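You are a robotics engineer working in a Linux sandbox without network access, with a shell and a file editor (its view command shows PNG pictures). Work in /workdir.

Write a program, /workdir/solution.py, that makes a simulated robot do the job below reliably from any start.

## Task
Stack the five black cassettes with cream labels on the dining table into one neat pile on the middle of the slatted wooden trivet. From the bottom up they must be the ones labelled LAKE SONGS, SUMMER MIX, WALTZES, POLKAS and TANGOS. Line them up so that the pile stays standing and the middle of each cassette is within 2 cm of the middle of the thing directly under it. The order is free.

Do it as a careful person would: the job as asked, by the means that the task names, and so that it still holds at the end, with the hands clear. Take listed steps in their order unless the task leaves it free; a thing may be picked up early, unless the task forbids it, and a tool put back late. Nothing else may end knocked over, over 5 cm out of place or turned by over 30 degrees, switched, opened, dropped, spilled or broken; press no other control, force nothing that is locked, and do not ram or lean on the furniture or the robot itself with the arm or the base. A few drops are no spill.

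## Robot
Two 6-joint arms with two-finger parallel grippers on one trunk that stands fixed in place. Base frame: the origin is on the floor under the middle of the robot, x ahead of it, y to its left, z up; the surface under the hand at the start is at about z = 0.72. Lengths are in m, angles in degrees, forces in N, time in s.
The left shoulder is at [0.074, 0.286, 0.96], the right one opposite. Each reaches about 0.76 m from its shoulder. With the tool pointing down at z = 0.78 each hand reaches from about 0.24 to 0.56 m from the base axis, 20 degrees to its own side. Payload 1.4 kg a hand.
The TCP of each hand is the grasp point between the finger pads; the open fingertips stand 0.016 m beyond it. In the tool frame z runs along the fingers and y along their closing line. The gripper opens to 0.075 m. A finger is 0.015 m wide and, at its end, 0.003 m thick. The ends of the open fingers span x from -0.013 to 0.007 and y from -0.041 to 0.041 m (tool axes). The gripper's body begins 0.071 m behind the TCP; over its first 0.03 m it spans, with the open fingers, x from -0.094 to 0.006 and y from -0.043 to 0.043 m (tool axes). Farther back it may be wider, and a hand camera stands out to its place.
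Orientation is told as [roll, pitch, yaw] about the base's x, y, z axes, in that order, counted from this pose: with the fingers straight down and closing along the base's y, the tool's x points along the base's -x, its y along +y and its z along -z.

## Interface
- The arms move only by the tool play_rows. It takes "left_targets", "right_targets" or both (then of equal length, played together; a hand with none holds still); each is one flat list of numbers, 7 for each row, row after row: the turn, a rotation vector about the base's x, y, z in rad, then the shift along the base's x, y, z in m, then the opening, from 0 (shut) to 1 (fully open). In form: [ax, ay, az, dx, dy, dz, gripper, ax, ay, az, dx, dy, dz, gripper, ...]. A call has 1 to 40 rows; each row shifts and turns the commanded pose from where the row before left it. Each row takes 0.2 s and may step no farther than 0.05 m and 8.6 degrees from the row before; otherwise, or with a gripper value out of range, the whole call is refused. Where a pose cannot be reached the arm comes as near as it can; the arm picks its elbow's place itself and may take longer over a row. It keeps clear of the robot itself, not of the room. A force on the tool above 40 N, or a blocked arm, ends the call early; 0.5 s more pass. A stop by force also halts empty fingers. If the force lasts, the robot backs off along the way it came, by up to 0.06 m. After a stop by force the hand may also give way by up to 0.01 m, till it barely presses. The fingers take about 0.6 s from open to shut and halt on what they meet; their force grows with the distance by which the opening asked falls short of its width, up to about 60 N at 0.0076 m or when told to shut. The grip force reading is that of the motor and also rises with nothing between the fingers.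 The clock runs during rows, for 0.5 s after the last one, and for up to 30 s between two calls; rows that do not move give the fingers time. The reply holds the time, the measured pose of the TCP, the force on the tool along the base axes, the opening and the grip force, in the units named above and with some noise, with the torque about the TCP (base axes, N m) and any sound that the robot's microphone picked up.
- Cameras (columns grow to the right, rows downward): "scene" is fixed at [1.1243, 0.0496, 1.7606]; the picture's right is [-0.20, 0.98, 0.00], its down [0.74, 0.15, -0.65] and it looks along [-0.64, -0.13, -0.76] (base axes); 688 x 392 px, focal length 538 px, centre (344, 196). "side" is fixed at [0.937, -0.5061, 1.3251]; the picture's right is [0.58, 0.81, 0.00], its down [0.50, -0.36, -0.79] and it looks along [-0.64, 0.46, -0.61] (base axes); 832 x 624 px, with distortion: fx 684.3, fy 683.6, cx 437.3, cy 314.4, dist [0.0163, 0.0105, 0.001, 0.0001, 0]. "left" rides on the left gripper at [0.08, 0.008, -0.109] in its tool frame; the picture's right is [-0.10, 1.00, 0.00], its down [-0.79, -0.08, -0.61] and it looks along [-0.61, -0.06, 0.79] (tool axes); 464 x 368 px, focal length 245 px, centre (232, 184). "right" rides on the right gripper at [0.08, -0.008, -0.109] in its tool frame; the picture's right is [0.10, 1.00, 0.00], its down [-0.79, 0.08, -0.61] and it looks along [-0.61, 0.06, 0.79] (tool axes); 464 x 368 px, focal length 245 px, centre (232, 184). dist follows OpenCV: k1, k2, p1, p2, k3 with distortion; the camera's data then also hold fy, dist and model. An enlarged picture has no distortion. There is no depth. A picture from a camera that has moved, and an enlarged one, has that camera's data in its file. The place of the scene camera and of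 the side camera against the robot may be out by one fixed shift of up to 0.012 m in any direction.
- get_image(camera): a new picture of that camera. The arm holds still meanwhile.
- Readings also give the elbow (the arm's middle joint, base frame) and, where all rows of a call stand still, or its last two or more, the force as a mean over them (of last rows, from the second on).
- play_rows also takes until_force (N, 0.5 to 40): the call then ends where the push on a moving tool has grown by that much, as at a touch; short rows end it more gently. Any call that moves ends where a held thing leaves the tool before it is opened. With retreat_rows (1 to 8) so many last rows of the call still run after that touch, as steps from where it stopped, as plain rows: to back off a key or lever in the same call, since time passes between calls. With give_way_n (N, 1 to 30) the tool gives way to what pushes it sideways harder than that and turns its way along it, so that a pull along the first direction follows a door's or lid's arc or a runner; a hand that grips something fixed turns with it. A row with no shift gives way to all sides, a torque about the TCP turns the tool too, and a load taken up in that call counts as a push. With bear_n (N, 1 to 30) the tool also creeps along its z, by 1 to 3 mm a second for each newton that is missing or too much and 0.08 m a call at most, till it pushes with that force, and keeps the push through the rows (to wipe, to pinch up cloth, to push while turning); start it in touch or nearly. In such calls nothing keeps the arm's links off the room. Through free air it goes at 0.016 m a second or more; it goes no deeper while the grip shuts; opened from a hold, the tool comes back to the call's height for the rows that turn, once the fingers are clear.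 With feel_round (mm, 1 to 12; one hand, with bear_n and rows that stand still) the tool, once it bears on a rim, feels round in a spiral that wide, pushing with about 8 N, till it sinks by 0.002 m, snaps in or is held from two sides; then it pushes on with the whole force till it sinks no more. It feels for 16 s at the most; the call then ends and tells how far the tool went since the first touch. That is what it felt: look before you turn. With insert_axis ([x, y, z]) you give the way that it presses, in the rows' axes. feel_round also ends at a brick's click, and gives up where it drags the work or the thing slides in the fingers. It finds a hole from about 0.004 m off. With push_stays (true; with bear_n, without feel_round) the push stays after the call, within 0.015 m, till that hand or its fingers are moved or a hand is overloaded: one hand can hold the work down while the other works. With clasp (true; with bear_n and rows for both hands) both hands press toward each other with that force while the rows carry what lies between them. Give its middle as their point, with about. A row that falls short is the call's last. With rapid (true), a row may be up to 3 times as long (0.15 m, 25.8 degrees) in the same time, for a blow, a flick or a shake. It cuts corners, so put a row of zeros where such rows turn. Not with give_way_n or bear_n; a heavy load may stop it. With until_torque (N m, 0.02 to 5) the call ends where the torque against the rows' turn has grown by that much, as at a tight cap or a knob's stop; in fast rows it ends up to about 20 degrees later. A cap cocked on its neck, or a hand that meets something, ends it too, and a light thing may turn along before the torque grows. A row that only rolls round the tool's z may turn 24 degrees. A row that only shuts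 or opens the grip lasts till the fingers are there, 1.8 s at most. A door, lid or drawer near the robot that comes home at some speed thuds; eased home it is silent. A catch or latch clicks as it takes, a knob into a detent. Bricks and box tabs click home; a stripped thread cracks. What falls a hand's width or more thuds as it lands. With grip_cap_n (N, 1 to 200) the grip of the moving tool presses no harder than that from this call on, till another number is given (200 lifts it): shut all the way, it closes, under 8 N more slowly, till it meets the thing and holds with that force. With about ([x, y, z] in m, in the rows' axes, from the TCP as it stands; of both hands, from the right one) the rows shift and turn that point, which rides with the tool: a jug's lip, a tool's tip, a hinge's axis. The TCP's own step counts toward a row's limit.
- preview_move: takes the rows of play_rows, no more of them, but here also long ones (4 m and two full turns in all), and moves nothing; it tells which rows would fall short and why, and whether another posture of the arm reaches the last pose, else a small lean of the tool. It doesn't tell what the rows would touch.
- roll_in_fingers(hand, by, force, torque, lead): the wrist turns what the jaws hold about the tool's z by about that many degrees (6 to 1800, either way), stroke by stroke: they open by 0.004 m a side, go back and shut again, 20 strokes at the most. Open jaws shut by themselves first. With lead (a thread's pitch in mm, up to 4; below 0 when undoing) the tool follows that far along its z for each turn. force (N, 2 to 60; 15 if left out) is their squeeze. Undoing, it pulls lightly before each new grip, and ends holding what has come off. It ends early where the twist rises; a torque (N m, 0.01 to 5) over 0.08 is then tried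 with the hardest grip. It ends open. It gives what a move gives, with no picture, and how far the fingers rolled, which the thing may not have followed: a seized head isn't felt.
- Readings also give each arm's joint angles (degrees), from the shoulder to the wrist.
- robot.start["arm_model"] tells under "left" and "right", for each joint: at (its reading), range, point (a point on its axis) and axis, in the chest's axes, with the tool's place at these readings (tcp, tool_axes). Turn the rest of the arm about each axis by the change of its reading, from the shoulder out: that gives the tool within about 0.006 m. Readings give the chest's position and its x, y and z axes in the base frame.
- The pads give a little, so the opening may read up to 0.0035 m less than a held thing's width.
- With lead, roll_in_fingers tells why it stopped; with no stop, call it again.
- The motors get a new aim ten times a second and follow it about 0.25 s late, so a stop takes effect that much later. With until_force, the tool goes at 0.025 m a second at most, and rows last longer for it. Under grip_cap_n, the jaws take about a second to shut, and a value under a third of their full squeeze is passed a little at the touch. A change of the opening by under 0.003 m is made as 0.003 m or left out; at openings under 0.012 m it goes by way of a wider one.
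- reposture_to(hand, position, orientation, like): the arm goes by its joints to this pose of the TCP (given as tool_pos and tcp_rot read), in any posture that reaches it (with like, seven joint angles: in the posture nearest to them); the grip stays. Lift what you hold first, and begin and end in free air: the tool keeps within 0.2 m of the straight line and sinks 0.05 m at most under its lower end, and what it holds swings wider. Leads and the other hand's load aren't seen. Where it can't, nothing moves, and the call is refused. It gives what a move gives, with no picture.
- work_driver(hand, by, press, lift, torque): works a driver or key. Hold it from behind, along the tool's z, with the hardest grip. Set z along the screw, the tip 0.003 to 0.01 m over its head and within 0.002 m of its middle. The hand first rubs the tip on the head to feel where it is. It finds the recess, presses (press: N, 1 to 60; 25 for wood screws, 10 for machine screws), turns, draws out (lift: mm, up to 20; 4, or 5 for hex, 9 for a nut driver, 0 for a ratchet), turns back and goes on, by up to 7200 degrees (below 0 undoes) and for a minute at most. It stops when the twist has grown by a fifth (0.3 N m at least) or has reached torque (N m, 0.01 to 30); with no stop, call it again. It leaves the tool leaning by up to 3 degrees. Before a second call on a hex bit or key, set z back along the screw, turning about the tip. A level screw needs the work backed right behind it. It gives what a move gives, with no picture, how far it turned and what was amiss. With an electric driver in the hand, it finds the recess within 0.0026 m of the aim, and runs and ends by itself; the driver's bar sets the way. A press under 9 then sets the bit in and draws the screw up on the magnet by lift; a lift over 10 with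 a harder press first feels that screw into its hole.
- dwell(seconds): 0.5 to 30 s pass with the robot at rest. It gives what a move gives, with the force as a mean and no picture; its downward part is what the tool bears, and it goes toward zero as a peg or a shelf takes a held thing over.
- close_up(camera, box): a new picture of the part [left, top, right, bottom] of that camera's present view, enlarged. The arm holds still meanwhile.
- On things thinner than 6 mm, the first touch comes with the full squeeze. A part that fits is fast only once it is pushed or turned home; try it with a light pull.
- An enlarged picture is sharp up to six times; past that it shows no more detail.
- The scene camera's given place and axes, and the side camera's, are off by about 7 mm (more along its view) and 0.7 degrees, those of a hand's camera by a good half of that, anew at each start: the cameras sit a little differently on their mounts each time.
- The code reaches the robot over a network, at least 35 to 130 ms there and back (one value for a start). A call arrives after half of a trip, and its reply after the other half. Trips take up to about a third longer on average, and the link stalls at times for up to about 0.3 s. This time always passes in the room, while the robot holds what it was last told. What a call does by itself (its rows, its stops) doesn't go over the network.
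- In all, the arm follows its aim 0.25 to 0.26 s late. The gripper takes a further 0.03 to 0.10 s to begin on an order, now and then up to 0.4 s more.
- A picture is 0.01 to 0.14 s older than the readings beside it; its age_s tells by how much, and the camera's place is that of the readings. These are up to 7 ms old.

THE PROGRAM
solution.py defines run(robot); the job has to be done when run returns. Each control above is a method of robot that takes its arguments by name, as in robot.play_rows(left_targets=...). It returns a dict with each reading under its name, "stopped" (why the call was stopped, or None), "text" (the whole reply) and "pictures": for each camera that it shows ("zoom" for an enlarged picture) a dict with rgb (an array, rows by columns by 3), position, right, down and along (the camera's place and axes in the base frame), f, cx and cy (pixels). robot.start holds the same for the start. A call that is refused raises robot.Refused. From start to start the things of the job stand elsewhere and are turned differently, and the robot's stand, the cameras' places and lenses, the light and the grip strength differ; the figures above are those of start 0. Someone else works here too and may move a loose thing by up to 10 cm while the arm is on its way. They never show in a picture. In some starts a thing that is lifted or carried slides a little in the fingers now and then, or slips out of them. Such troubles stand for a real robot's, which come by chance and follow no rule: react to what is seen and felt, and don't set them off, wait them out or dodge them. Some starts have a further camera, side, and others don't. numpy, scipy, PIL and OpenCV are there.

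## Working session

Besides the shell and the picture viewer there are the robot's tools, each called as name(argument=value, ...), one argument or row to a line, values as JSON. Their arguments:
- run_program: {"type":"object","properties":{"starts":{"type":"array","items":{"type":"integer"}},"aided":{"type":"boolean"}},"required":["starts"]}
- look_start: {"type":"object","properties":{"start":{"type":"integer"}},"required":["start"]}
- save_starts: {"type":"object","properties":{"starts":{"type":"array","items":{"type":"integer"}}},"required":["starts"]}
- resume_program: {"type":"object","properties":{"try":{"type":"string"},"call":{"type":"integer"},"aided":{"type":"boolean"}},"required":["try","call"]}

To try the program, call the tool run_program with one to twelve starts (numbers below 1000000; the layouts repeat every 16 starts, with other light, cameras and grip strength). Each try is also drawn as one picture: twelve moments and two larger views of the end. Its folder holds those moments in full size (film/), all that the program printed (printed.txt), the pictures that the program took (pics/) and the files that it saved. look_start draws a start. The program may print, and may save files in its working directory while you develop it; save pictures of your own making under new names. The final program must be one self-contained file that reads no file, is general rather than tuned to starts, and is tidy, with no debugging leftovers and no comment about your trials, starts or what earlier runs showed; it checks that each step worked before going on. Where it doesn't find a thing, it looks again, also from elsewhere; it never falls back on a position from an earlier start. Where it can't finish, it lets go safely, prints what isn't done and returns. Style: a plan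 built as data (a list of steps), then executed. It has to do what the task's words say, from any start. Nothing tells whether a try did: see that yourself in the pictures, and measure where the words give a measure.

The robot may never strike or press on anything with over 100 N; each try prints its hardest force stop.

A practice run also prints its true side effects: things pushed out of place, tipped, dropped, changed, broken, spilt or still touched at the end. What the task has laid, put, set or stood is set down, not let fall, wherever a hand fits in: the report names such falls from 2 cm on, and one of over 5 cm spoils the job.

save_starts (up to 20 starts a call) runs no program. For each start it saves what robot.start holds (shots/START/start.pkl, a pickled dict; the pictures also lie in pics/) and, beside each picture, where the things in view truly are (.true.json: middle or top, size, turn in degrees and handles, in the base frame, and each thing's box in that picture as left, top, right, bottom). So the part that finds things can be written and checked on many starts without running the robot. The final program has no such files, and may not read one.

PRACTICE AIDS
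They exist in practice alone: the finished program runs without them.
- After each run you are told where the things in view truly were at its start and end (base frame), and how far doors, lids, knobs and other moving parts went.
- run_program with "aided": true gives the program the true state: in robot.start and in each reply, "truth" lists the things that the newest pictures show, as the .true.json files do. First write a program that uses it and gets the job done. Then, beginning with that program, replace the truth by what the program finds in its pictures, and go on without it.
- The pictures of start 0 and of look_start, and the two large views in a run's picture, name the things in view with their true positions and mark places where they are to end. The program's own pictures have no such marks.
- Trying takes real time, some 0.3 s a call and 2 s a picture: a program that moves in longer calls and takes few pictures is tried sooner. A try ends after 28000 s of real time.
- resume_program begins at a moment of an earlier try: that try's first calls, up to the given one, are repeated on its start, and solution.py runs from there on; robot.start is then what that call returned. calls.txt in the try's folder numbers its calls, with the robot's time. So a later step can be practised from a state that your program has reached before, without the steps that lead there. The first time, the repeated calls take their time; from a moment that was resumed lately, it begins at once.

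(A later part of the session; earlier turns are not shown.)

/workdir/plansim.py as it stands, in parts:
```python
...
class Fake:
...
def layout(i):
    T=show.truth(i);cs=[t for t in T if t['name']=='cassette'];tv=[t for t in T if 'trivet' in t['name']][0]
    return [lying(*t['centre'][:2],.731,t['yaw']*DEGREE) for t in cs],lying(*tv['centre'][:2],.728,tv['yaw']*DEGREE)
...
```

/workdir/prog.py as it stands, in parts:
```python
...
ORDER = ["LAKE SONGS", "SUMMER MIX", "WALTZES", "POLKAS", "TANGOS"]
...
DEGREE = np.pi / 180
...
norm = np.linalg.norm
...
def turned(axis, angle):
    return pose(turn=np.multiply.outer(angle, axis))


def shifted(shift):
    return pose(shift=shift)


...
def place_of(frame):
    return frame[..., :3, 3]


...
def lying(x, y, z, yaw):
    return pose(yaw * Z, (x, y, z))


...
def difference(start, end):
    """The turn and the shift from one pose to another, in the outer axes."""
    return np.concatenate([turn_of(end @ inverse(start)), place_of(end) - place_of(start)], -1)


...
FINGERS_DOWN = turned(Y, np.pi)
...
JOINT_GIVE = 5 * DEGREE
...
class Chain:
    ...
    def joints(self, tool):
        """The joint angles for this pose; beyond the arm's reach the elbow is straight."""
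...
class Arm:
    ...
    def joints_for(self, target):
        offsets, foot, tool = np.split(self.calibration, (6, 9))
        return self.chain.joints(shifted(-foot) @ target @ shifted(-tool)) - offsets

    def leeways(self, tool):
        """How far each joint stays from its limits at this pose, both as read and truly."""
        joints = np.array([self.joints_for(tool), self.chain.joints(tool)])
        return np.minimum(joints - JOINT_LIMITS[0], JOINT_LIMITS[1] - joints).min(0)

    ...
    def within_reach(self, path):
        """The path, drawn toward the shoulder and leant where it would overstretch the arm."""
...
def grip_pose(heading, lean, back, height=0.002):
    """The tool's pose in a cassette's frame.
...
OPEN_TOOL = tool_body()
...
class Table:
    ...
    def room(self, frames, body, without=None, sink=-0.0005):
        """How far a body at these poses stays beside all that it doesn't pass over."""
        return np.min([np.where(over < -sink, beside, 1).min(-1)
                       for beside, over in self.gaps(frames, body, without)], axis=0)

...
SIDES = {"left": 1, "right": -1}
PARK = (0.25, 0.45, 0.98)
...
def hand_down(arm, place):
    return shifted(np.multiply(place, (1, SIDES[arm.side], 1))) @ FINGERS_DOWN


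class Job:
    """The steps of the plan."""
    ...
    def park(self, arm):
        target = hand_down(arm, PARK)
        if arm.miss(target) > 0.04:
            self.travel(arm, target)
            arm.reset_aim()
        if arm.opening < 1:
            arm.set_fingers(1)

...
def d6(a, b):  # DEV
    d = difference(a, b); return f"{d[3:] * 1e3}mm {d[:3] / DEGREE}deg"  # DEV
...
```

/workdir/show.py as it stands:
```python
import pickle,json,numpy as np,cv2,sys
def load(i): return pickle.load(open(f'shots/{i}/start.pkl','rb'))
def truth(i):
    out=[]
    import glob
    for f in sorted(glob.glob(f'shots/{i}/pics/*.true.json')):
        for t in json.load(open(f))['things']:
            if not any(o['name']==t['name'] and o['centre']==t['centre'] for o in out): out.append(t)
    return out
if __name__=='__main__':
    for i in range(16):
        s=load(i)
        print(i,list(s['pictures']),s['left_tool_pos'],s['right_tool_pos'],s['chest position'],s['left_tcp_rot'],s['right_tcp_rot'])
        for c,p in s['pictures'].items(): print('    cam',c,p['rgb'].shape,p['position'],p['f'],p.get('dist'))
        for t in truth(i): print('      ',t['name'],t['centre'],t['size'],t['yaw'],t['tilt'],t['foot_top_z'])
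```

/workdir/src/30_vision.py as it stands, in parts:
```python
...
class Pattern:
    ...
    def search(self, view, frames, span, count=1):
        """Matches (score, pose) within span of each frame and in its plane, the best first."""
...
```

View /workdir/runs/016_start2/film.png

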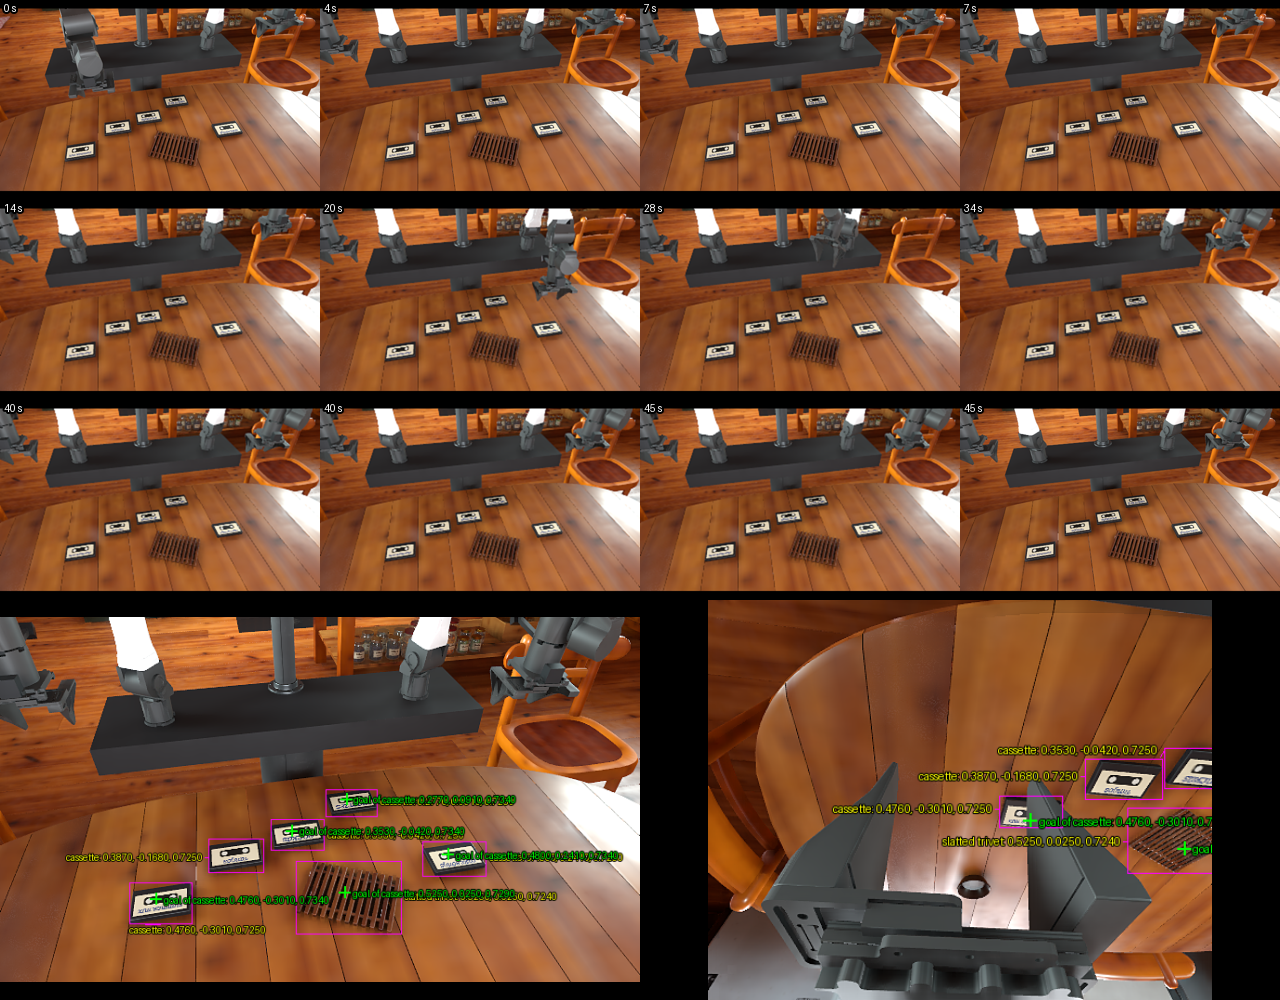

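```bash
cd /workdir && cat > t13.py <<'E'
from plansim import *
for i in (2,3,5,6,8,0,1,4):
    job=Job(Fake(show.load(i)));cs,tv=layout(i);tb=job.table
    tb.cassettes=dict(zip(ORDER,cs));tb.trivet=tv
    for side in SIDES:
        arm=job.arms[side]
        offsets = {title: (place_of(tb.cassettes[title]) - arm.chain.foot)[:2] for title in ORDER}
        titles = sorted(offsets, key=lambda title: abs(norm(offsets[title]) - 0.45) - 0.3 * SIDES[side] * offsets[title][1])
        for title, (turn, lean) in zip(titles, ((0, 10), (-50 * SIDES[side], 20), (0, 35))):
            frame = tb.cassettes[title]
            heading = np.arctan2(*offsets[title][::-1]) + turn * DEGREE
            lookout = lying(*place_of(frame), heading) @ grip_pose(0, lean * DEGREE, 0.07, 0.09)
            w=arm.within_reach(lookout[None])[0]
            print(i,side,title,(place_of(frame)*1e3),place_of(lookout)*1e3,arm.joints_for(lookout)/DEGREE,d6(lookout,w), 'room %.3f'%tb.room(lookout,OPEN_TOOL))
print(job.arms['left'].chain.foot,job.arms['left'].chain.lengths)
for k,v in show.load(0)['arm_model']['left'].items():print(k,v)
E
python3 t13.py
```

```text
2 left LAKE SONGS [480. 241. 731.] [412.8 250.5 826.6] [ -8.   26.7 106.8  36.5  -0.    0. ] [ 0.  0. -0.]mm [0. 0. 0.]deg room 0.158
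2 left POLKAS [353. -42. 731.] [364.6  27.8 826.7] [-39.9  32.3  97.9  39.3 -17.1  57.9] [ 0. -0.  0.]mm [-0. -0.  0.]deg room 0.163
2 left WALTZES [277.  91. 731.] [222.9 143.1 826. ] [-43.9 -20.  163.2   1.8  -0.    0. ] [-46.3  44.6  69.3]mm [-3.1 -3.2  0. ]deg room -0.027
2 right SUMMER MIX [ 476. -301.  731.] [ 408.1 -300.8  826.6] [ -0.1  25.2 109.1  35.7  -0.    0. ] [ 0. -0.  0.]mm [-0. -0.  0.]deg room 0.152
2 right WALTZES [277.  91. 731.] [302.3  24.9 826.7] [ 51.4  31.7  98.9  38.9  17.2 -58. ] [0. 0. 0.]mm [ 0. -0. -0.]deg room 0.093
2 right TANGOS [ 387. -168.  731.] [ 317.4 -196.1  826. ] [ 22.   -5.7 153.3  -2.6  -0.    0. ] [0. 0. 0.]mm [ 0. -0.  0.]deg room 0.041
3 left LAKE SONGS [430. 256. 731.] [362.6 264.  826.6] [ -6.8  17.1 120.8  32.1   0.   -0. ] [ 0.  0. -0.]mm [-0. -0. -0.]deg room 0.108
3 left POLKAS [311. -24. 731.] [326.   45.2 826.7] [-41.7  24.8 109.7  35.4 -17.3  59. ] [0. 0. 0.]mm [-0. -0. -0.]deg room 0.122
3 left WALTZES [311. 169. 731.] [244.4 203.7 826. ] [-27.6 -26.5 166.2   5.2   0.   -0. ] [-82.5  43.1  49.1]mm [ 3.5  6.7 -0. ]deg room -0.027
3 right SUMMER MIX [ 523. -389.  731.] [ 456.4 -376.2  826.6] [-10.9  36.   91.9  42.1   0.   -0. ] [ 0. -0.  0.]mm [-0. -0.  0.]deg room 0.202
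3 right POLKAS [311. -24. 731.] [320.5 -94.1 826.7] [ 35.9  18.1 119.4  32.7  17.5 -60.3] [ 0.  0. -0.]mm [-0.  0. -0.]deg room 0.120
3 right TANGOS [ 331. -300.  731.] [ 255.9 -300.   826. ] [ -0.  -31.3 168.2   8.1   0.   -0. ] [-113.9    0.    41.6]mm [ 0.  15.4  0. ]deg room -0.030
5 left LAKE SONGS [561. 255. 731.] [493.4 261.1 826.6] [-5.1 42.6 80.5 46.9 -0.   0. ] [0. 0. 0.]mm [-0. -0. -0.]deg room 0.238
5 left POLKAS [312.  18. 731.] [322.1  88.  826.7] [-36.6  19.  118.1  33.1 -17.5  60.1] [ 0. -0.  0.]mm [-0. -0.  0.]deg room 0.121
5 left WALTZES [310. 182. 731.] [242.1 214.1 826. ] [-25.3 -29.2 167.3   6.9  -0.    0. ] [-94.7  44.7  44.2]mm [ 5.1 10.9  0. ]deg room -0.032
5 right SUMMER MIX [ 551. -260.  731.] [ 483.4 -265.5  826.6] [ 4.7 40.3 84.4 45.3  0.  -0. ] [ 0. -0.  0.]mm [ 0. -0.  0.]deg room 0.228
5 right TANGOS [ 418. -218.  731.] [ 385.8 -281.   826.7] [  0.9  17.  120.8  32.4  17.6 -60.5] [0. 0. 0.]mm [ 0. -0.  0.]deg room 0.177
5 right POLKAS [312.  18. 731.] [265.4 -40.9 826. ] [ 51.6   5.8 141.8  -2.5   0.   -0. ] [ 0.  0. -0.]mm [ 0. -0.  0.]deg room 0.028
6 left LAKE SONGS [513. 223. 731.] [446.1 234.4 826.6] [-9.7 33.5 95.9 40.6  0.  -0. ] [-0.  0.  0.]mm [ 0.  0. -0.]deg room 0.192
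6 left POLKAS [431.  30. 731.] [426.1 100.6 826.7] [-26.8  33.9  95.3  40.3 -17.1  57.7] [0. 0. 0.]mm [ 0. -0. -0.]deg room 0.230
6 left WALTZES [326. 143. 731.] [261.4 181.2 826. ] [-30.6 -17.7 161.9   0.8   0.   -0. ] [-47.2  27.9  79.7]mm [-4.7 -7.9  0. ]deg room -0.007
6 right SUMMER MIX [ 491. -257.  731.] [ 423.5 -263.7  826.6] [  5.7  28.4 104.1  37.5   0.   -0. ] [0. 0. 0.]mm [-0. -0.  0.]deg room 0.168
6 right TANGOS [ 404. -199.  731.] [ 375.6 -263.8  826.7] [  4.   15.4 123.   31.9  17.6 -60.8] [ 0.  0. -0.]mm [-0. -0.  0.]deg room 0.173
6 right POLKAS [431.  30. 731.] [374.9 -19.9 826. ] [ 41.7  22.5 119.4   3.1   0.   -0. ] [0. 0. 0.]mm [ 0. -0. -0.]deg room 0.121
8 left LAKE SONGS [563. 244. 731.] [495.6 251.5 826.6] [-6.3 43.3 79.2 47.5 -0.   0. ] [-0.  0.  0.]mm [-0. -0.  0.]deg room 0.240
8 left POLKAS [411. -90. 731.] [420.9 -19.9 826.7] [-40.   48.1  70.8  50.2 -16.9  56.4] [-0.  0. -0.]mm [ 0. -0. -0.]deg room 0.220
8 left WALTZES [265.  80. 731.] [213.8 134.9 826. ] [-47.  -20.3 163.3   2.   -0.    0. ] [-44.4  47.6  68.4]mm [-3.  -2.8  0. ]deg room -0.032
8 right SUMMER MIX [ 478. -334.  731.] [ 410.4 -328.5  826.6] [ -4.6  25.8 108.1  36.1   0.   -0. ] [0. 0. 0.]mm [-0. -0. -0.]deg room 0.155
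8 right POLKAS [411. -90. 731.] [ 399.8 -159.9  826.7] [ 20.3  24.6 109.9  35.4  17.3 -59.1] [-0. -0.  0.]mm [ 0. -0.  0.]deg room 0.202
8 right WALTZES [265.  80. 731.] [229.4  13.9 826. ] [ 61.6  10.8 135.6  -1.5   0.   -0. ] [ 0.  0. -0.]mm [ 0. -0.  0.]deg room 0.011
0 left LAKE SONGS [490. 176. 731.] [424.8 194.8 826.6] [-16.1  31.2  99.6  39.1  -0.    0. ] [0. 0. 0.]mm [-0. -0.  0.]deg room 0.173
0 left POLKAS [367. -48. 731.] [377.5  22.  826.7] [-39.4  35.   93.5  40.9 -17.1  57.6] [0. 0. 0.]mm [-0. -0.  0.]deg room 0.176
0 left WALTZES [283. 102. 731.] [226.8 151.8 826. ] [-41.6 -21.1 163.7   2.3  -0.    0. ] [-51.3  45.6  65.3]mm [-1.7 -1.9  0. ]deg room -0.027
0 right SUMMER MIX [ 496. -404.  731.] [ 430.  -388.3  826.6] [-13.4  31.4  99.4  39.2   0.   -0. ] [ 0. -0.  0.]mm [-0. -0.  0.]deg room 0.177
0 right POLKAS [367. -48. 731.] [ 366.2 -118.8  826.7] [ 28.4  22.5 113.1  34.4  17.4 -59.4] [0. 0. 0.]mm [ 0. -0.  0.]deg room 0.171
0 right WALTZES [283. 102. 731.] [246.6  36.4 826. ] [ 61.   16.  128.9   0.1   0.   -0. ] [ 0. -0.  0.]mm [ 0. -0. -0.]deg room 0.026
1 left LAKE SONGS [468. 169. 731.] [403.4 189.7 826.6] [-17.8  27.6 105.4  37.   -0.    0. ] [0. 0. 0.]mm [0. 0. 0.]deg room 0.152
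1 left WALTZES [386. 150. 731.] [367.3 218.3 826.7] [-12.4  15.5 122.9  32.  -17.6  60.8] [-0.  0.  0.]mm [ 0. -0.  0.]deg room 0.169
1 left POLKAS [325.  28. 731.] [272.6  81.8 826. ] [-45.7   0.5 147.5  -3.   -0.    0. ] [0. 0. 0.]mm [-0. -0.  0.]deg room 0.025
1 right SUMMER MIX [ 535. -197.  731.] [ 468.7 -211.4  826.6] [12.2 38.9 86.8 44.2  0.  -0. ] [ 0. -0.  0.]mm [ 0. -0.  0.]deg room 0.215
1 right POLKAS [325.  28. 731.] [338.6 -41.5 826.7] [ 40.8  27.  106.4  36.4  17.3 -58.7] [0. 0. 0.]mm [-0.  0. -0.]deg room 0.135
1 right TANGOS [ 349. -166.  731.] [ 280.9 -197.6  826. ] [ 24.9 -14.7 160.1  -0.3   0.   -0. ] [-41.4 -19.2  90.7]mm [  5.8 -12.5  -0. ]deg room 0.007
4 left LAKE SONGS [546. 268. 731.] [478.3 272.5 826.6] [-3.8 39.2 86.4 44.4 -0.   0. ] [0. 0. 0.]mm [0. 0. 0.]deg room 0.223
4 left WALTZES [378.  98. 731.] [368.7 168.2 826.7] [-20.8  18.8 118.4  33.  -17.5  60.1] [-0.  0. -0.]mm [ 0.  0. -0.]deg room 0.171
4 left POLKAS [477. -23. 731.] [417.6  23.  826. ] [-37.8  28.1 110.8   6.2  -0.    0. ] [0. 0. 0.]mm [-0. -0. -0.]deg room 0.158
4 right SUMMER MIX [ 542. -270.  731.] [ 474.3 -274.2  826.6] [ 3.6 38.3 87.9 43.8  0.  -0. ] [0. 0. 0.]mm [ 0. -0. -0.]deg room 0.219
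4 right TANGOS [ 402. -201.  731.] [ 373.4 -265.7  826.7] [  3.7  15.  123.5  31.9  17.6 -60.9] [ 0. -0.  0.]mm [-0. -0. -0.]deg room 0.170
4 right POLKAS [477. -23. 731.] [414.5 -64.5 826. ] [ 33.6  23.3 118.2   3.5   0.   -0. ] [0. 0. 0.]mm [ 0. -0. -0.]deg room 0.150
[0.1 0.3 1. ] [np.float64(0.019982242116439286), np.float64(0.2639682746089006), np.float64(0.2522491823574459), np.float64(0.07393035373159093)]
at [46.1, 21.08, 0.0, 77.11, 81.49, 89.62, 45.93]
range [[-148.0, 173.0], [-88.0, 118.0], [0.0, 0.0], [2.0, 175.0], [-88.0, 88.0], [2.0, 178.0], [-118.0, 118.0]]
point [[0.06, 0.3, -0.0409], [0.0739, 0.2856, 0.0], [0.0739, 0.2856, 0.0], [0.1397, 0.2171, 0.2463], [0.3138, 0.0363, 0.2708], [0.3415, 0.0075, 0.197], [0.314, 0.0357, 0.1615]]
axis [[0.0, 0.0, -1.0], [0.7205, 0.6934, 0.0], [0.0, 0.0, 0.0], [0.7205, 0.6934, 0.0], [0.7205, 0.6934, 0.0], [0.6934, -0.7205, 0.0055], [0.001, 0.0085, 1.0]]
slides [False, False, False, False, False, False, False]
tcp [0.2699, 0.0347, 0.0305]
tool_axes [[-1.0, 0.003, 0.0009], [0.003, 1.0, -0.0085], [-0.001, -0.0085, -1.0]]
```

```bash
cd /workdir && cp solution.py keep_016.py && cat prog.py > solution.py && cat >> solution.py <<'E'

def run(robot):
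    import pickle
    job = Job(robot); rng = np.random.default_rng(0); out = []
    for a in job.arms.values(): job.park(a)
    arm = job.arms["left"]
    n = 0
    while n < 700:
        x, y, z = rng.uniform(0.13, 0.33), rng.uniform(-0.12, 0.5), rng.choice([0.735, 0.735, 0.80, 0.85, 0.9])
        tool = lying(x, y, z, rng.uniform(-np.pi, np.pi)) @ turned(Y, -rng.uniform(-16, 48) * DEGREE) @ FINGERS_DOWN
        j = arm.chain.joints(tool)
        lw = arm.leeways(tool)
        if np.delete(lw, 2).min() < -JOINT_GIVE or j[2] > 172 * DEGREE: continue
        room = job.table.room(tool, OPEN_TOOL)
        if room < -0.03 or (room > 0.07 and j[2] < 145 * DEGREE): continue
        n += 1
        js = np.linspace(arm.joints, j, 9)[1:]
        mid = arm.chain.joints(shifted((0.36, 0.25, 0.85)) @ FINGERS_DOWN)
        mid[[0, 4, 5]] = j[[0, 4, 5]]
        js = np.vstack([np.linspace(arm.joints, mid, 5)[1:], np.linspace(mid, j, 7)[1:]])
        part = np.array([arm.aim, *arm.chain.tool(js)])
        rows = np.column_stack([difference(part[:-1], part[1:]), np.ones(len(js))])
        try: text = robot.preview_move(left_targets=rows.ravel().tolist())["text"]
        except robot.Refused as e: text = "REFUSED " + str(e)
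        out.append((tool, j, room, text))
    pickle.dump(out, open("near.pkl", "wb"))
E
```

```text
(no output)
```

run_program(
  starts=[2],
)

```text
start 2: the program ran to its end; ended at 64 s after 702 calls; force stops 0; side effects: none; picture: runs/017_start2/film.png
truly, at the start (base frame, m): cassette middle [0.48, 0.241, 0.725], turned -90.0 degrees; slatted trivet middle [0.525, 0.025, 0.724], turned 63.0 degrees; cassette middle [0.476, -0.301, 0.725], turned -90.0 degrees; cassette middle [0.277, 0.091, 0.725], turned -90.0 degrees; cassette middle [0.353, -0.042, 0.725], turned -90.0 degrees; cassette middle [0.387, -0.168, 0.725], turned -90.0 degrees
truly, at the end (base frame, m): cassette middle [0.48, 0.241, 0.725], turned -90.0 degrees; slatted trivet middle [0.525, 0.025, 0.724], turned 63.0 degrees; cassette middle [0.476, -0.301, 0.725], turned -90.0 degrees; cassette middle [0.277, 0.091, 0.725], turned -90.0 degrees; cassette middle [0.353, -0.042, 0.725], turned -90.0 degrees; cassette middle [0.387, -0.168, 0.725], turned -90.0 degrees
```

```bash
cd /workdir && cp keep_016.py solution.py && cat > t14.py <<'E'
from dev import *
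import re,collections
o=pickle.load(open('runs/017_start2/near.pkl','rb'))
c=collections.Counter(re.sub(r'[-\d.]+','#',t)[:200] for *_,t in o)
for k,v in c.most_common(20):print(v,k)
print()
for T,j,room,t in sorted(o,key=lambda r:-r[2]):
    if 'every row' not in t and room>-.012: print(place_of(T)*1e3,j/DEGREE,'room %.3f'%room,t[:150].replace('\n',' '))
ok=np.array([[j[2]/DEGREE,room] for T,j,room,t in o if 'every row' in t]);print(len(ok),ok.max(0),ok.min(0)*1e3)
E
python3 t14.py | cut -c1-260 | head -120
```

```text
457 every row is in reach
50 left hand would fall short: row # (row #: the arm would meet the robot's body; short by # m and # degrees; no clear posture reaches the last pose from here; it does with the tool turned by [#, #, #] d
34 left hand would fall short: row #, # (row #: the arm would meet the robot's body; short by # m and # degrees; no clear posture reaches the last pose from here)
34 left hand would fall short: row # (row #: the arm would meet the robot's body; short by # m and # degrees; no clear posture reaches the last pose from here)
27 left hand would fall short: row #, #, #, #, #, #, # (row #: the arm would meet the robot's body; short by # m and # degrees; no clear posture reaches the last pose from here)
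20 left hand would fall short: row #, #, #, #, #, #, # (row #: the arm would meet the robot's body; short by # m and # degrees; another posture of the arm reaches the last pose)
16 left hand would fall short: row #, # (row #: the arm would meet the robot's body; short by # m and # degrees; no clear posture reaches the last pose from here; it does with the tool turned by [#, #, #
7 left hand would fall short: row #, #, # (row #: the arm would meet the robot's body; short by # m and # degrees; no clear posture reaches the last pose from here)
7 left hand would fall short: row #, #, #, # (row #: the arm would meet the robot's body; short by # m and # degrees; another posture of the arm reaches the last pose)
7 left hand would fall short: row #, #, #, #, # (row #: the arm would meet the robot's body; short by # m and # degrees; another posture of the arm reaches the last pose)
6 left hand would fall short: row # (row #: the arm would meet the robot's body; short by # m and # degrees; another posture of the arm reaches the last pose)
6 left hand would fall short: row #, #, # (row #: the arm would meet the robot's body; short by # m and # degrees; another posture of the arm reaches the last pose)
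6 left hand would fall short: row #, # (row #: the arm would meet the robot's body; short by # m and # degrees; another posture of the arm reaches the last pose)
5 left hand would fall short: row #, #, #, #, #, #, # (row #: the arm would meet the robot's body; short by # m and # degrees; no clear posture reaches the last pose from here; it does with the tool tur
4 left hand would fall short: row #, #, # (row #: the arm would meet the robot's body; short by # m and # degrees; no clear posture reaches the last pose from here; it does with the tool turned by [#, #
4 left hand would fall short: row #, #, #, # (row #: the arm would meet the robot's body; short by # m and # degrees; no clear posture reaches the last pose from here)
3 left hand would fall short: row #, #, #, # (row #: the arm would meet the robot's body; short by # m and # degrees; no clear posture reaches the last pose from here; it does with the tool turned by [#
2 left hand would fall short: row #, #, #, #, # (row #: the arm would meet the robot's body; short by # m and # degrees; no clear posture reaches the last pose from here; it does with the tool turned by
2 left hand would fall short: row #, #, #, #, # (row #: the arm would meet the robot's body; short by # m and # degrees; no clear posture reaches the last pose from here)
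2 left hand would fall short: row #, #, #, #, #, # (row #: the arm would meet the robot's body; short by # m and # degrees; no clear posture reaches the last pose from here)

[221.3 323.6 900. ] [  9.  -31.4 145.   48.7  -3.6  11.1] room 0.073 left hand would fall short: row 10 (row 10: the arm would meet the robot's body; short by 0.016 m and 2.0 degrees; no clear posture reaches the last p
[211.2 -95.6 850. ] [-64.9  42.8  75.3  60.9   1.5 -54.1] room 0.056 left hand would fall short: row 4, 5 (row 4: the arm would meet the robot's body; short by 0.015 m and 0.0 degrees; another posture of the arm reaches
[190.7 439.1 900. ] [ 43.7 -43.9 154.3  34.4   5.6  -7.9] room 0.052 left hand would fall short: row 9, 10 (row 9: the arm would meet the robot's body; short by 0.007 m and 2.0 degrees; no clear posture reaches the last
[217.  -90.1 900. ] [-65.   42.5  64.3  71.9   0.9 -35.2] room 0.051 left hand would fall short: row 4, 5, 6 (row 4: the arm would meet the robot's body; short by 0.027 m and 1.0 degrees; another posture of the arm reac
[219.1 -25.6 900. ] [-64.2  17.2 102.4  45.8   6.6 -23.8] room 0.046 left hand would fall short: row 4 (row 4: the arm would meet the robot's body; short by 0.006 m and 0.0 degrees; another posture of the arm reaches th
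[216.4 -93.2 850. ] [-65.2  47.7  67.1  65.8  -0.3 -30.5] room 0.045 left hand would fall short: row 4, 5, 6 (row 4: the arm would meet the robot's body; short by 0.033 m and 2.0 degrees; another posture of the arm reac
[244.3 -64.8 800. ] [-63.2  42.1  88.1  42.7   0.1  -0.9] room 0.043 left hand would fall short: row 4, 5 (row 4: the arm would meet the robot's body; short by 0.013 m and 1.0 degrees; another posture of the arm reaches
[230.3 -82.6 850. ] [-62.2  24.2 107.5  23.7 -18.   34. ] room 0.042 left hand would fall short: row 4, 5, 6, 7 (row 4: the arm would meet the robot's body; short by 0.037 m and 6.0 degrees; another posture of the arm r
[232.  -24.9 850. ] [-62.6  24.5 104.1  40.9  -7.6  35.4] room 0.039 left hand would fall short: row 4 (row 4: the arm would meet the robot's body; short by 0.006 m and 1.0 degrees; another posture of the arm reaches th
[202.8 -19.1 900. ] [-59.3  38.1  75.6  77.6  -6.5 -29.4] room 0.036 left hand would fall short: row 4, 5, 6 (row 4: the arm would meet the robot's body; short by 0.011 m and 1.0 degrees; another posture of the arm reac
[231.4 -94.4 800. ] [-60.3  29.4 116.8   2.4 -24.7  34.4] room 0.036 left hand would fall short: row 4, 5, 6, 7, 8, 9, 10 (row 4: the arm would meet the robot's body; short by 0.037 m and 6.0 degrees; another posture of
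[179.2 407.3 900. ] [ 42.  -19.3 138.2  54.5  -0.    0.3] room 0.034 left hand would fall short: row 10 (row 10: the arm would meet the robot's body; short by 0.008 m and 0.0 degrees; no clear posture reaches the last p
[216.7 -79.4 850. ] [-58.1  25.2 107.8  28.5 -36.4  60.7] room 0.032 left hand would fall short: row 4, 5, 6, 7, 8, 9, 10 (row 4: the arm would meet the robot's body; short by 0.023 m and 5.0 degrees; another posture of
[ 240.3 -109.1  800. ] [-58.5  45.   85.2  49.   -5.8 -98.7] room 0.030 left hand would fall short: row 4 (row 4: the arm would meet the robot's body; short by 0.004 m and 0.0 degrees; another posture of the arm reaches th
[222.2 163.4 800. ] [ -34.3    2.3  146.8   32.7    7.2 -104. ] room 0.029 left hand would fall short: row 10 (row 10: the arm would meet the robot's body; short by 0.006 m and 0.0 degrees; no clear posture reaches the last p
[239.7 -36.6 800. ] [-61.9  30.7 107.7  26.6   0.5  -1.8] room 0.029 left hand would fall short: row 4 (row 4: the arm would meet the robot's body; short by 0.004 m and 0.0 degrees; another posture of the arm reaches th
[207.5 -90.2 850. ] [ -58.5   28.   104.4   41.1  -13.8 -115.6] room 0.029 left hand would fall short: row 4, 5, 6, 7, 8, 9, 10 (row 4: the arm would meet the robot's body; short by 0.026 m and 3.0 degrees; another posture of
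[192.7 419.7 900. ] [ 33.3 -48.1 155.6  38.   14.6 -20.2] room 0.029 left hand would fall short: row 9, 10 (row 9: the arm would meet the robot's body; short by 0.012 m and 3.0 degrees; no clear posture reaches the last
[311.4 -39.  800. ] [-59.3  33.8 104.7  24.8  27.1 -56.6] room 0.028 left hand would fall short: row 10 (row 10: the arm would meet the robot's body; short by 0.017 m and 3.0 degrees; no clear posture reaches the last p
[201.  389.5 900. ] [ 31.5 -34.2 146.8  46.3   2.7  -7. ] room 0.028 left hand would fall short: row 10 (row 10: the arm would meet the robot's body; short by 0.024 m and 4.0 degrees; no clear posture reaches the last p
[206.  -55.9 850. ] [-65.6  35.1  87.9  53.5   1.6 -24.8] room 0.028 left hand would fall short: row 4, 5, 6, 7, 8 (row 4: the arm would meet the robot's body; short by 0.029 m and 2.0 degrees; another posture of the ar
[ 211.7 -104.2  900. ] [-70.5  54.   44.5  83.8   0.4   9. ] room 0.027 left hand would fall short: row 4, 5, 6, 7, 8 (row 4: the arm would meet the robot's body; short by 0.049 m and 7.0 degrees; another posture of the ar
[241.  380.4 800. ] [  9.1 -12.3 164.3   7.   29.1 -51.6] room 0.027 left hand would fall short: row 10 (row 10: the arm would meet the robot's body; short by 0.004 m and 1.0 degrees; no clear posture reaches the last p
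[144.7 483.4 800. ] [ 60.7   4.7 144.6  26.2  -3.1  34.4] room 0.026 left hand would fall short: row 10 (row 10: the arm would meet the robot's body; short by 0.008 m and 0.0 degrees; no clear posture reaches the last p
[218.3 132.4 800. ] [-52.4  15.8 132.   33.5   0.7  28.7] room 0.026 left hand would fall short: row 10 (row 10: the arm would meet the robot's body; short by 0.014 m and 0.0 degrees; no clear posture reaches the last p
[295.3  59.7 800. ] [-49.9  11.7 153.1 -30.1  11.8 -11.4] room 0.026 left hand would fall short: row 10 (row 10: the arm would meet the robot's body; short by 0.003 m and 4.0 degrees; no clear posture reaches the last p
[207.1 -13.2 850. ] [-63.4  27.  100.8  48.    1.3 -16.4] room 0.025 left hand would fall short: row 4, 5, 6, 7 (row 4: the arm would meet the robot's body; short by 0.016 m and 1.0 degrees; another posture of the arm r
[228.8 386.5 800. ] [ 20.9 -11.2 160.1  13.7  17.4 -43.7] room 0.025 left hand would fall short: row 10 (row 10: the arm would meet the robot's body; short by 0.005 m and 1.0 degrees; no clear posture reaches the last p
[ 208.8 -117.1  900. ] [-74.3  44.2  61.2  73.   -3.   61.3] room 0.025 left hand would fall short: row 4, 5, 6, 7 (row 4: the arm would meet the robot's body; short by 0.039 m and 9.0 degrees; another posture of the arm r
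[ 238.3 -108.3  800. ] [-64.1  43.3  85.8  43.4 -20.1  69.1] room 0.024 left hand would fall short: row 4, 5, 6, 7 (row 4: the arm would meet the robot's body; short by 0.023 m and 5.0 degrees; another posture of the arm r
[211.4 446.1 800. ] [ 30.6   2.2 148.7  28.   31.2 -88. ] room 0.024 left hand would fall short: row 10 (row 10: the arm would meet the robot's body; short by 0.006 m and 0.0 degrees; no clear posture reaches the last p
[196.9 449.9 850. ] [ 26.1  -8.8 146.8  41.8  40.5 -89.6] room 0.024 left hand would fall short: row 10 (row 10: the arm would meet the robot's body; short by 0.007 m and 0.0 degrees; no clear posture reaches the last p
[218.9 191.4 800. ] [-37.7  -0.6 149.7  24.1  -6.7  44.2] room 0.024 left hand would fall short: row 10 (row 10: the arm would meet the robot's body; short by 0.012 m and 1.0 degrees; no clear posture reaches the last p
[230.   32.4 800. ] [-60.4  24.7 117.3  32.8  -4.4  40. ] room 0.023 left hand would fall short: row 10 (row 10: the arm would meet the robot's body; short by 0.01 m and 1.0 degrees; no clear posture reaches the last po
[198.7   2.2 900. ] [-63.9  18.9 100.2  55.6   1.3 -13.4] room 0.021 left hand would fall short: row 4, 5, 6, 7, 8 (row 4: the arm would meet the robot's body; short by 0.018 m and 2.0 degrees; another posture of the ar
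[215.3  23.6 800. ] [-61.1  25.6 116.   31.9  -0.6   5.5] room 0.021 left hand would fall short: row 6, 7, 8, 9, 10 (row 6: the arm would meet the robot's body; short by 0.008 m and 1.0 degrees; no clear posture reaches
[204.1 191.8 800. ] [-46.5  17.9 133.9  40.8   4.9  21. ] room 0.021 left hand would fall short: row 10 (row 10: the arm would meet the robot's body; short by 0.024 m and 2.0 degrees; no clear posture reaches the last p
[256.1 267.4 800. ] [  10.9   -5.   158.9   22.8   -9.8 -108.8] room 0.020 left hand would fall short: row 10 (row 10: the arm would meet the robot's body; short by 0.014 m and 0.0 degrees; no clear posture reaches the last p
[190.2 -43.3 900. ] [-77.9  11.3 113.2  35.9  31.4 -55.7] room 0.020 left hand would fall short: row 4, 5 (row 4: the arm would meet the robot's body; short by 0.015 m and 2.0 degrees; another posture of the arm reaches
[227.8 -12.9 800. ] [-58.   24.5 118.2  25.3 -20.7  58.6] room 0.019 left hand would fall short: row 10 (row 10: the arm would meet the robot's body; short by 0.009 m and 2.0 degrees; no clear posture reaches the last p
[158.  479.1 800. ] [ 57.5   1.3 147.6  28.5  -9.8  75.1] room 0.019 left hand would fall short: row 10 (row 10: the arm would meet the robot's body; short by 0.016 m and 0.0 degrees; no clear posture reaches the last p
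[273.1 255.5 800. ] [-21.1  -3.8 154.8  13.3  24.3 -55.8] room 0.019 left hand would fall short: row 10 (row 10: the arm would meet the robot's body; short by 0.007 m and 1.0 degrees; no clear posture reaches the last p
[253.6 138.8 800. ] [-46.8  10.7 137.4  32.   -4.6  91.5] room 0.017 left hand would fall short: row 10 (row 10: the arm would meet the robot's body; short by 0.01 m and 0.0 degrees; no clear posture reaches the last po
[227.5 314.3 800. ] [ 10.6 -10.4 158.2  25.9 -19.8  71.8] room 0.017 left hand would fall short: row 10 (row 10: the arm would meet the robot's body; short by 0.007 m and 0.0 degrees; no clear posture reaches the last p
[164. 326. 900.] [ 17.3 -52.  151.7  60.2  -6.6  17.5] room 0.016 left hand would fall short: row 9, 10 (row 9: the arm would meet the robot's body; short by 0.018 m and 2.0 degrees; no clear posture reaches the last
[194.1 256.8 850. ] [-30.9   0.5 139.6  51.7   5.1  22.9] room 0.016 left hand would fall short: row 10 (row 10: the arm would meet the robot's body; short by 0.011 m and 1.0 degrees; no clear posture reaches the last p
[232.6 -90.8 850. ] [-71.1  40.9  78.5  60.   -1.9  73.7] room 0.016 left hand would fall short: row 4, 5 (row 4: the arm would meet the robot's body; short by 0.009 m and 2.0 degrees; another posture of the arm reaches
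[171.5 135.2 850. ] [-47.1   4.  132.8  47.1  -2.4 -32.1] room 0.015 left hand would fall short: row 10 (row 10: the arm would meet the robot's body; short by 0.016 m and 1.0 degrees; no clear posture reaches the last p
[207.3 -96.8 850. ] [-68.2  27.9 100.4  30.3  -9.3  22.3] room 0.013 left hand would fall short: row 4, 5, 6, 7, 8, 9, 10 (row 4: the arm would meet the robot's body; short by 0.055 m and 9.0 degrees; no clear posture r
[206.8 -19.2 850. ] [-63.6  15.2 118.1  27.5 -10.5  27.7] room 0.013 left hand would fall short: row 4, 5, 6, 7, 8, 9, 10 (row 4: the arm would meet the robot's body; short by 0.027 m and 5.0 degrees; no clear posture r
[ 235.8 -113.   800. ] [-63.7  58.8  58.2  64.3  -0.8 -31.5] room 0.013 left hand would fall short: row 4, 5 (row 4: the arm would meet the robot's body; short by 0.023 m and 1.0 degrees; another posture of the arm reaches
[209.5 -36.2 800. ] [-60.1  17.2 140.5 -17.5 -18.7  21.1] room 0.013 left hand would fall short: row 4, 5, 6, 7, 8, 9, 10 (row 4: the arm would meet the robot's body; short by 0.038 m and 6.0 degrees; no clear posture r
[201.3 207.5 850. ] [-14.  -20.4 152.9  43.8 -33.6  83.3] room 0.012 left hand would fall short: row 10 (row 10: the arm would meet the robot's body; short by 0.008 m and 0.0 degrees; no clear posture reaches the last p
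[258.8  11.6 800. ] [-65.6  34.2 104.9  43.9   7.4  67.4] room 0.012 left hand would fall short: row 8, 9, 10 (row 8: the arm would meet the robot's body; short by 0.006 m and 0.0 degrees; no clear posture reaches the l
[160.7 307.8 900. ] [  1.9 -19.  140.5  65.6   0.5   3.9] room 0.012 left hand would fall short: row 10 (row 10: the arm would meet the robot's body; short by 0.036 m and 1.0 degrees; no clear posture reaches the last p
[191.4 451.6 850. ] [ 38.1 -13.4 147.2  38.7  27.1 -73.7] room 0.012 left hand would fall short: row 10 (row 10: the arm would meet the robot's body; short by 0.012 m and 1.0 degrees; no clear posture reaches the last p
[168.6 367.9 900. ] [ 52.5 -58.1 155.5  56.8 -25.4  41.6] room 0.012 left hand would fall short: row 10 (row 10: the arm would meet the robot's body; short by 0.011 m and 2.0 degrees; no clear posture reaches the last p
[216.8 -88.6 800. ] [-63.5  33.5 104.5  25.3 -23.2  52.7] room 0.012 left hand would fall short: row 4, 5, 6, 7, 8, 9, 10 (row 4: the arm would meet the robot's body; short by 0.045 m and 9.0 degrees; no clear posture r
[162.5 306.5 900. ] [  3.6 -45.6 149.7  61.1   0.5  -1.8] room 0.012 left hand would fall short: row 9, 10 (row 9: the arm would meet the robot's body; short by 0.034 m and 2.0 degrees; no clear posture reaches the last
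[192.4  40.4 850. ] [ -48.3    5.1  134.2   36.3  -11.7 -110.7] room 0.012 left hand would fall short: row 9, 10 (row 9: the arm would meet the robot's body; short by 0.004 m and 0.0 degrees; no clear posture reaches the last
[196.3 415.2 850. ] [ 37.8 -14.  146.3  47.4  17.3 -89.1] room 0.012 left hand would fall short: row 10 (row 10: the arm would meet the robot's body; short by 0.017 m and 0.0 degrees; no clear posture reaches the last p
[289.5 289.7 800. ] [-15.9  -9.2 168.7 -14.5  26.5 -32.5] room 0.011 left hand would fall short: row 9, 10 (row 9: the arm would meet the robot's body; short by 0.005 m and 1.0 degrees; no clear posture reaches the last
[164.1 250.1 900. ] [-21.  -20.5 140.3  63.   -0.5 -10.2] room 0.011 left hand would fall short: row 10 (row 10: the arm would meet the robot's body; short by 0.026 m and 0.0 degrees; no clear posture reaches the last p
[200.9 -83.  850. ] [-65.9  29.1  97.7  42.3 -22.6  63.3] room 0.011 left hand would fall short: row 4, 5, 6, 7, 8, 9, 10 (row 4: the arm would meet the robot's body; short by 0.05 m and 11.0 degrees; no clear posture r
[174.4  29.4 850. ] [-62.   18.1 114.1  47.1   0.5 -39.3] room 0.011 left hand would fall short: row 4, 5, 6, 7, 8, 9, 10 (row 4: the arm would meet the robot's body; short by 0.004 m and 0.0 degrees; no clear posture r
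[203.8 187.6 800. ] [-49.8  10.5 140.9  34.3   4.1  35.3] room 0.011 left hand would fall short: row 9, 10 (row 9: the arm would meet the robot's body; short by 0.008 m and 0.0 degrees; no clear posture reaches the last
[227.9 288.2 800. ] [  -0.7   -6.6  154.9   36.5   10.1 -116. ] room 0.011 left hand would fall short: row 10 (row 10: the arm would meet the robot's body; short by 0.014 m and 0.0 degrees; no clear posture reaches the last p
[200. 461. 800.] [  67.    -1.3  154.9   23.4   -8.5 -108.9] room 0.010 left hand would fall short: row 9, 10 (row 9: the arm would meet the robot's body; short by 0.004 m and 0.0 degrees; no clear posture reaches the last
[196.4  40.3 900. ] [-68.5  13.3 108.1  58.4  -0.2  46.6] room 0.010 left hand would fall short: row 4, 5, 6 (row 4: the arm would meet the robot's body; short by 0.01 m and 2.0 degrees; another posture of the arm reach
[180.3 305.1 850. ] [ -7.7 -16.9 150.   48.1   0.6  26.2] room 0.010 left hand would fall short: row 10 (row 10: the arm would meet the robot's body; short by 0.015 m and 0.0 degrees; no clear posture reaches the last p
[203.8 159.5 850. ] [ -31.3  -14.5  148.6   44.8   -2.1 -116.6] room 0.010 left hand would fall short: row 10 (row 10: the arm would meet the robot's body; short by 0.006 m and 0.0 degrees; no clear posture reaches the last p
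[144.9 441.5 800. ] [ 76.9   3.3 149.4  31.5  -5.5 -52.4] room 0.010 left hand would fall short: row 10 (row 10: the arm would meet the robot's body; short by 0.033 m and 1.0 degrees; no clear posture reaches the last p
[205.1 270.1 850. ] [-17.2 -21.9 151.5  46.5  -8.9  66.2] room 0.010 left hand would fall short: row 10 (row 10: the arm would meet the robot's body; short by 0.004 m and 0.0 degrees; no clear posture reaches the last p
[202.7 402.9 800. ] [  9.1  -6.6 161.3  24.2  12.5  95.2] room 0.010 left hand would fall short: row 10 (row 10: the arm would meet the robot's body; short by 0.024 m and 0.0 degrees; no clear posture reaches the last p
[219.4 281.1 800. ] [ 14.6  -7.8 159.1  29.1  -5.1 -85.5] room 0.010 left hand would fall short: row 10 (row 10: the arm would meet the robot's body; short by 0.026 m and 0.0 degrees; no clear posture reaches the last p
[205.8 191.4 850. ] [-46.3  -5.6 141.   44.3  -0.3  45.2] room 0.010 left hand would fall short: row 10 (row 10: the arm would meet the robot's body; short by 0.005 m and 0.0 degrees; no clear posture reaches the last p
[198.1 398.1 850. ] [ 39.8 -11.3 144.9  41.5   2.6 -27.5] room 0.009 left hand would fall short: row 10 (row 10: the arm would meet the robot's body; short by 0.014 m and 0.0 degrees; no clear posture reaches the last p
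[170.7 -98.6 850. ] [-69.8  36.1  86.4  57.3   3.3 -86.2] room 0.009 left hand would fall short: row 4, 5, 6, 7, 8, 9, 10 (row 4: the arm would meet the robot's body; short by 0.046 m and 1.0 degrees; no clear posture r
[200.2 215.2 850. ] [-38.7 -10.1 144.4  43.9  -1.2  34.8] room 0.009 left hand would fall short: row 10 (row 10: the arm would meet the robot's body; short by 0.01 m and 0.0 degrees; no clear posture reaches the last po
[202.1 164.5 800. ] [-53.9  14.1 136.4  36.    4.1  31.9] room 0.009 left hand would fall short: row 9, 10 (row 9: the arm would meet the robot's body; short by 0.016 m and 1.0 degrees; no clear posture reaches the last
[ 227.  -106.5  800. ] [-61.9  60.2  57.2  68.6  -5.3 -41.7] room 0.009 left hand would fall short: row 4, 5 (row 4: the arm would meet the robot's body; short by 0.022 m and 1.0 degrees; another posture of the arm reaches
[270.7 137.3 800. ] [-38.5  -0.8 156.8  -9.3   2.2  -3.3] room 0.008 left hand would fall short: row 10 (row 10: the arm would meet the robot's body; short by 0.01 m and 5.0 degrees; no clear posture reaches the last po
[ 165.8 -110.6  850. ] [-69.7  38.5  82.8  58.6   0.3 -85.9] room 0.008 left hand would fall short: row 4, 5, 6, 7, 8, 9, 10 (row 4: the arm would meet the robot's body; short by 0.055 m and 1.0 degrees; no clear posture r
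[191.8 -79.2 900. ] [-64.9  18.3 103.3  37.9 -25.5  49.1] room 0.008 left hand would fall short: row 4, 5, 6 (row 4: the arm would meet the robot's body; short by 0.056 m and 11.0 degrees; another posture of the arm rea
[239.4 367.2 800. ] [ 38.7   0.9 151.4  28.5  -5.7 -81.9] room 0.008 left hand would fall short: row 9, 10 (row 9: the arm would meet the robot's body; short by 0.004 m and 0.0 degrees; no clear posture reaches the last
[218.1 -64.6 800. ] [-63.3  32.7 104.5  32.4 -20.8  62.9] room 0.007 left hand would fall short: row 4, 5, 6, 7, 8, 9, 10 (row 4: the arm would meet the robot's body; short by 0.027 m and 6.0 degrees; no clear posture r
[201.2 242.  800. ] [-43.9   6.5 148.4  33.8   8.8  44.9] room 0.007 left hand would fall short: row 9, 10 (row 9: the arm would meet the robot's body; short by 0.005 m and 0.0 degrees; no clear posture reaches the last
[266.7 153.8 800. ] [-33.5  -5.8 167.4 -22.9  -3.8   4.3] room 0.006 left hand would fall short: row 9, 10 (row 9: the arm would meet the robot's body; short by 0.004 m and 2.0 degrees; no clear posture reaches the last
[189.6  41.3 900. ] [-60.9  -0.7 123.4  41.4 -14.   40.5] room 0.006 left hand would fall short: row 4, 5, 6, 7, 8, 9, 10 (row 4: the arm would meet the robot's body; short by 0.01 m and 2.0 degrees; another posture of 
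[194.5 373.9 850. ] [ 24.4 -20.8 150.8  47.  -10.3  73.7] room 0.005 left hand would fall short: row 10 (row 10: the arm would meet the robot's body; short by 0.009 m and 0.0 degrees; no clear posture reaches the last p
[ 201.9 -110.   800. ] [-70.7  37.2  97.3  26.4  -2.7   7.7] room 0.004 left hand would fall short: row 4, 5, 6, 7, 8, 9, 10 (row 4: the arm would meet the robot's body; short by 0.06 m and 9.0 degrees; no clear posture re
[191.4 433.4 800. ] [ 53.6   0.1 149.5  28.2   4.2 -61.8] room 0.004 left hand would fall short: row 9, 10 (row 9: the arm would meet the robot's body; short by 0.012 m and 0.0 degrees; no clear posture reaches the last
[209.8 390.5 800. ] [ 12.  -18.2 167.9  11.8  32.3 -57.9] room 0.004 left hand would fall short: row 10 (row 10: the arm would meet the robot's body; short by 0.025 m and 2.0 degrees; no clear posture reaches the last p
[184.  -93.7 850. ] [ -71.    35.6   86.4   60.    11.  -100.6] room 0.004 left hand would fall short: row 4, 5, 6, 7, 8, 9, 10 (row 4: the arm would meet the robot's body; short by 0.036 m and 2.0 degrees; no clear posture r
[189.4 321.8 900. ] [-13.1 -36.8 148.2  68.2   2.5  99.8] room 0.003 left hand would fall short: row 10 (row 10: the arm would meet the robot's body; short by 0.023 m and 0.0 degrees; no clear posture reaches the last p
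[208.4  81.6 850. ] [-45.5 -17.3 159.8  -2.9 -22.7  24.4] room 0.003 left hand would fall short: row 10 (row 10: the arm would meet the robot's body; short by 0.005 m and 3.0 degrees; no clear posture reaches the last p
[205.4 298.7 850. ] [   9.4  -24.5  153.2   52.6    6.1 -102.3] room 0.003 left hand would fall short: row 10 (row 10: the arm would meet the robot's body; short by 0.008 m and 0.0 degrees; no clear posture reaches the last p
[202.8 161.3 800. ] [-44.5  19.3 130.1  40.5   0.2   0.9] room 0.003 left hand would fall short: row 10 (row 10: the arm would meet the robot's body; short by 0.005 m and 0.0 degrees; no clear posture reaches the last p
[185.8 288.2 800. ] [-29.4   4.3 151.8  34.8   8.6  37.7] room 0.003 left hand would fall short: row 9, 10 (row 9: the arm would meet the robot's body; short by 0.004 m and 0.0 degrees; no clear posture reaches the last
```

View /workdir/start0/pics/000_side.png

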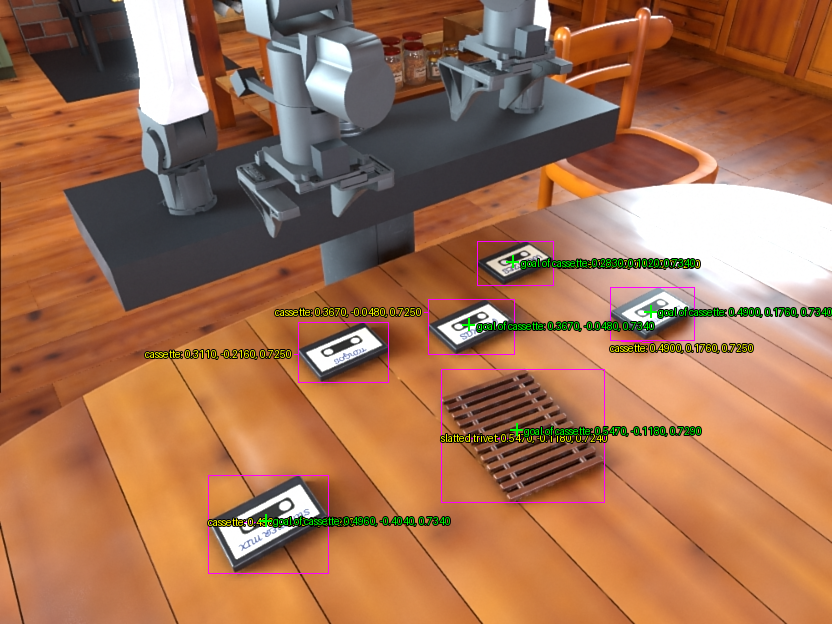

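```bash
cd /workdir && cat > t15.py <<'E'
from plansim import *
import re
job=Job(Fake(show.load(2)));arm=job.arms['left'];ch=arm.chain
o=pickle.load(open('runs/017_start2/near.pkl','rb'))
park=ch.joints(hand_down(arm,PARK))
D=[]
for T,j,room,t in o:
    mid = ch.joints(shifted((0.36, 0.25, 0.85)) @ FINGERS_DOWN);mid[[0, 4, 5]] = j[[0, 4, 5]]
    js = np.vstack([np.linspace(park, mid, 5)[1:], np.linspace(mid, j, 7)[1:]])
    bad=[] if 'every row' in t else [int(x) for x in re.search(r'row ([\d, ]+) \(',t).group(1).split(',')]
    short=0 if not bad else float(re.search(r'short by ([\d.]+) m',t).group(1))
    for k,q in enumerate(js):
        if not bad or k+1<=bad[0]: D.append((*q,k+1 in bad,short if k+1 in bad else 0))
D=np.array(D);pickle.dump(D,open('nearD.pkl','wb'));print(D.shape,D[:,6].sum())
import matplotlib;matplotlib.use('Agg');import matplotlib.pyplot as plt
E
python3 t15.py
```

```text
(6375, 8) 243.0Traceback (most recent call last):
  File "/workdir/t15.py", line 15, in <module>
    import matplotlib;matplotlib.use('Agg');import matplotlib.pyplot as plt
    ^^^^^^^^^^^^^^^^^
ModuleNotFoundError: No module named 'matplotlib'
```

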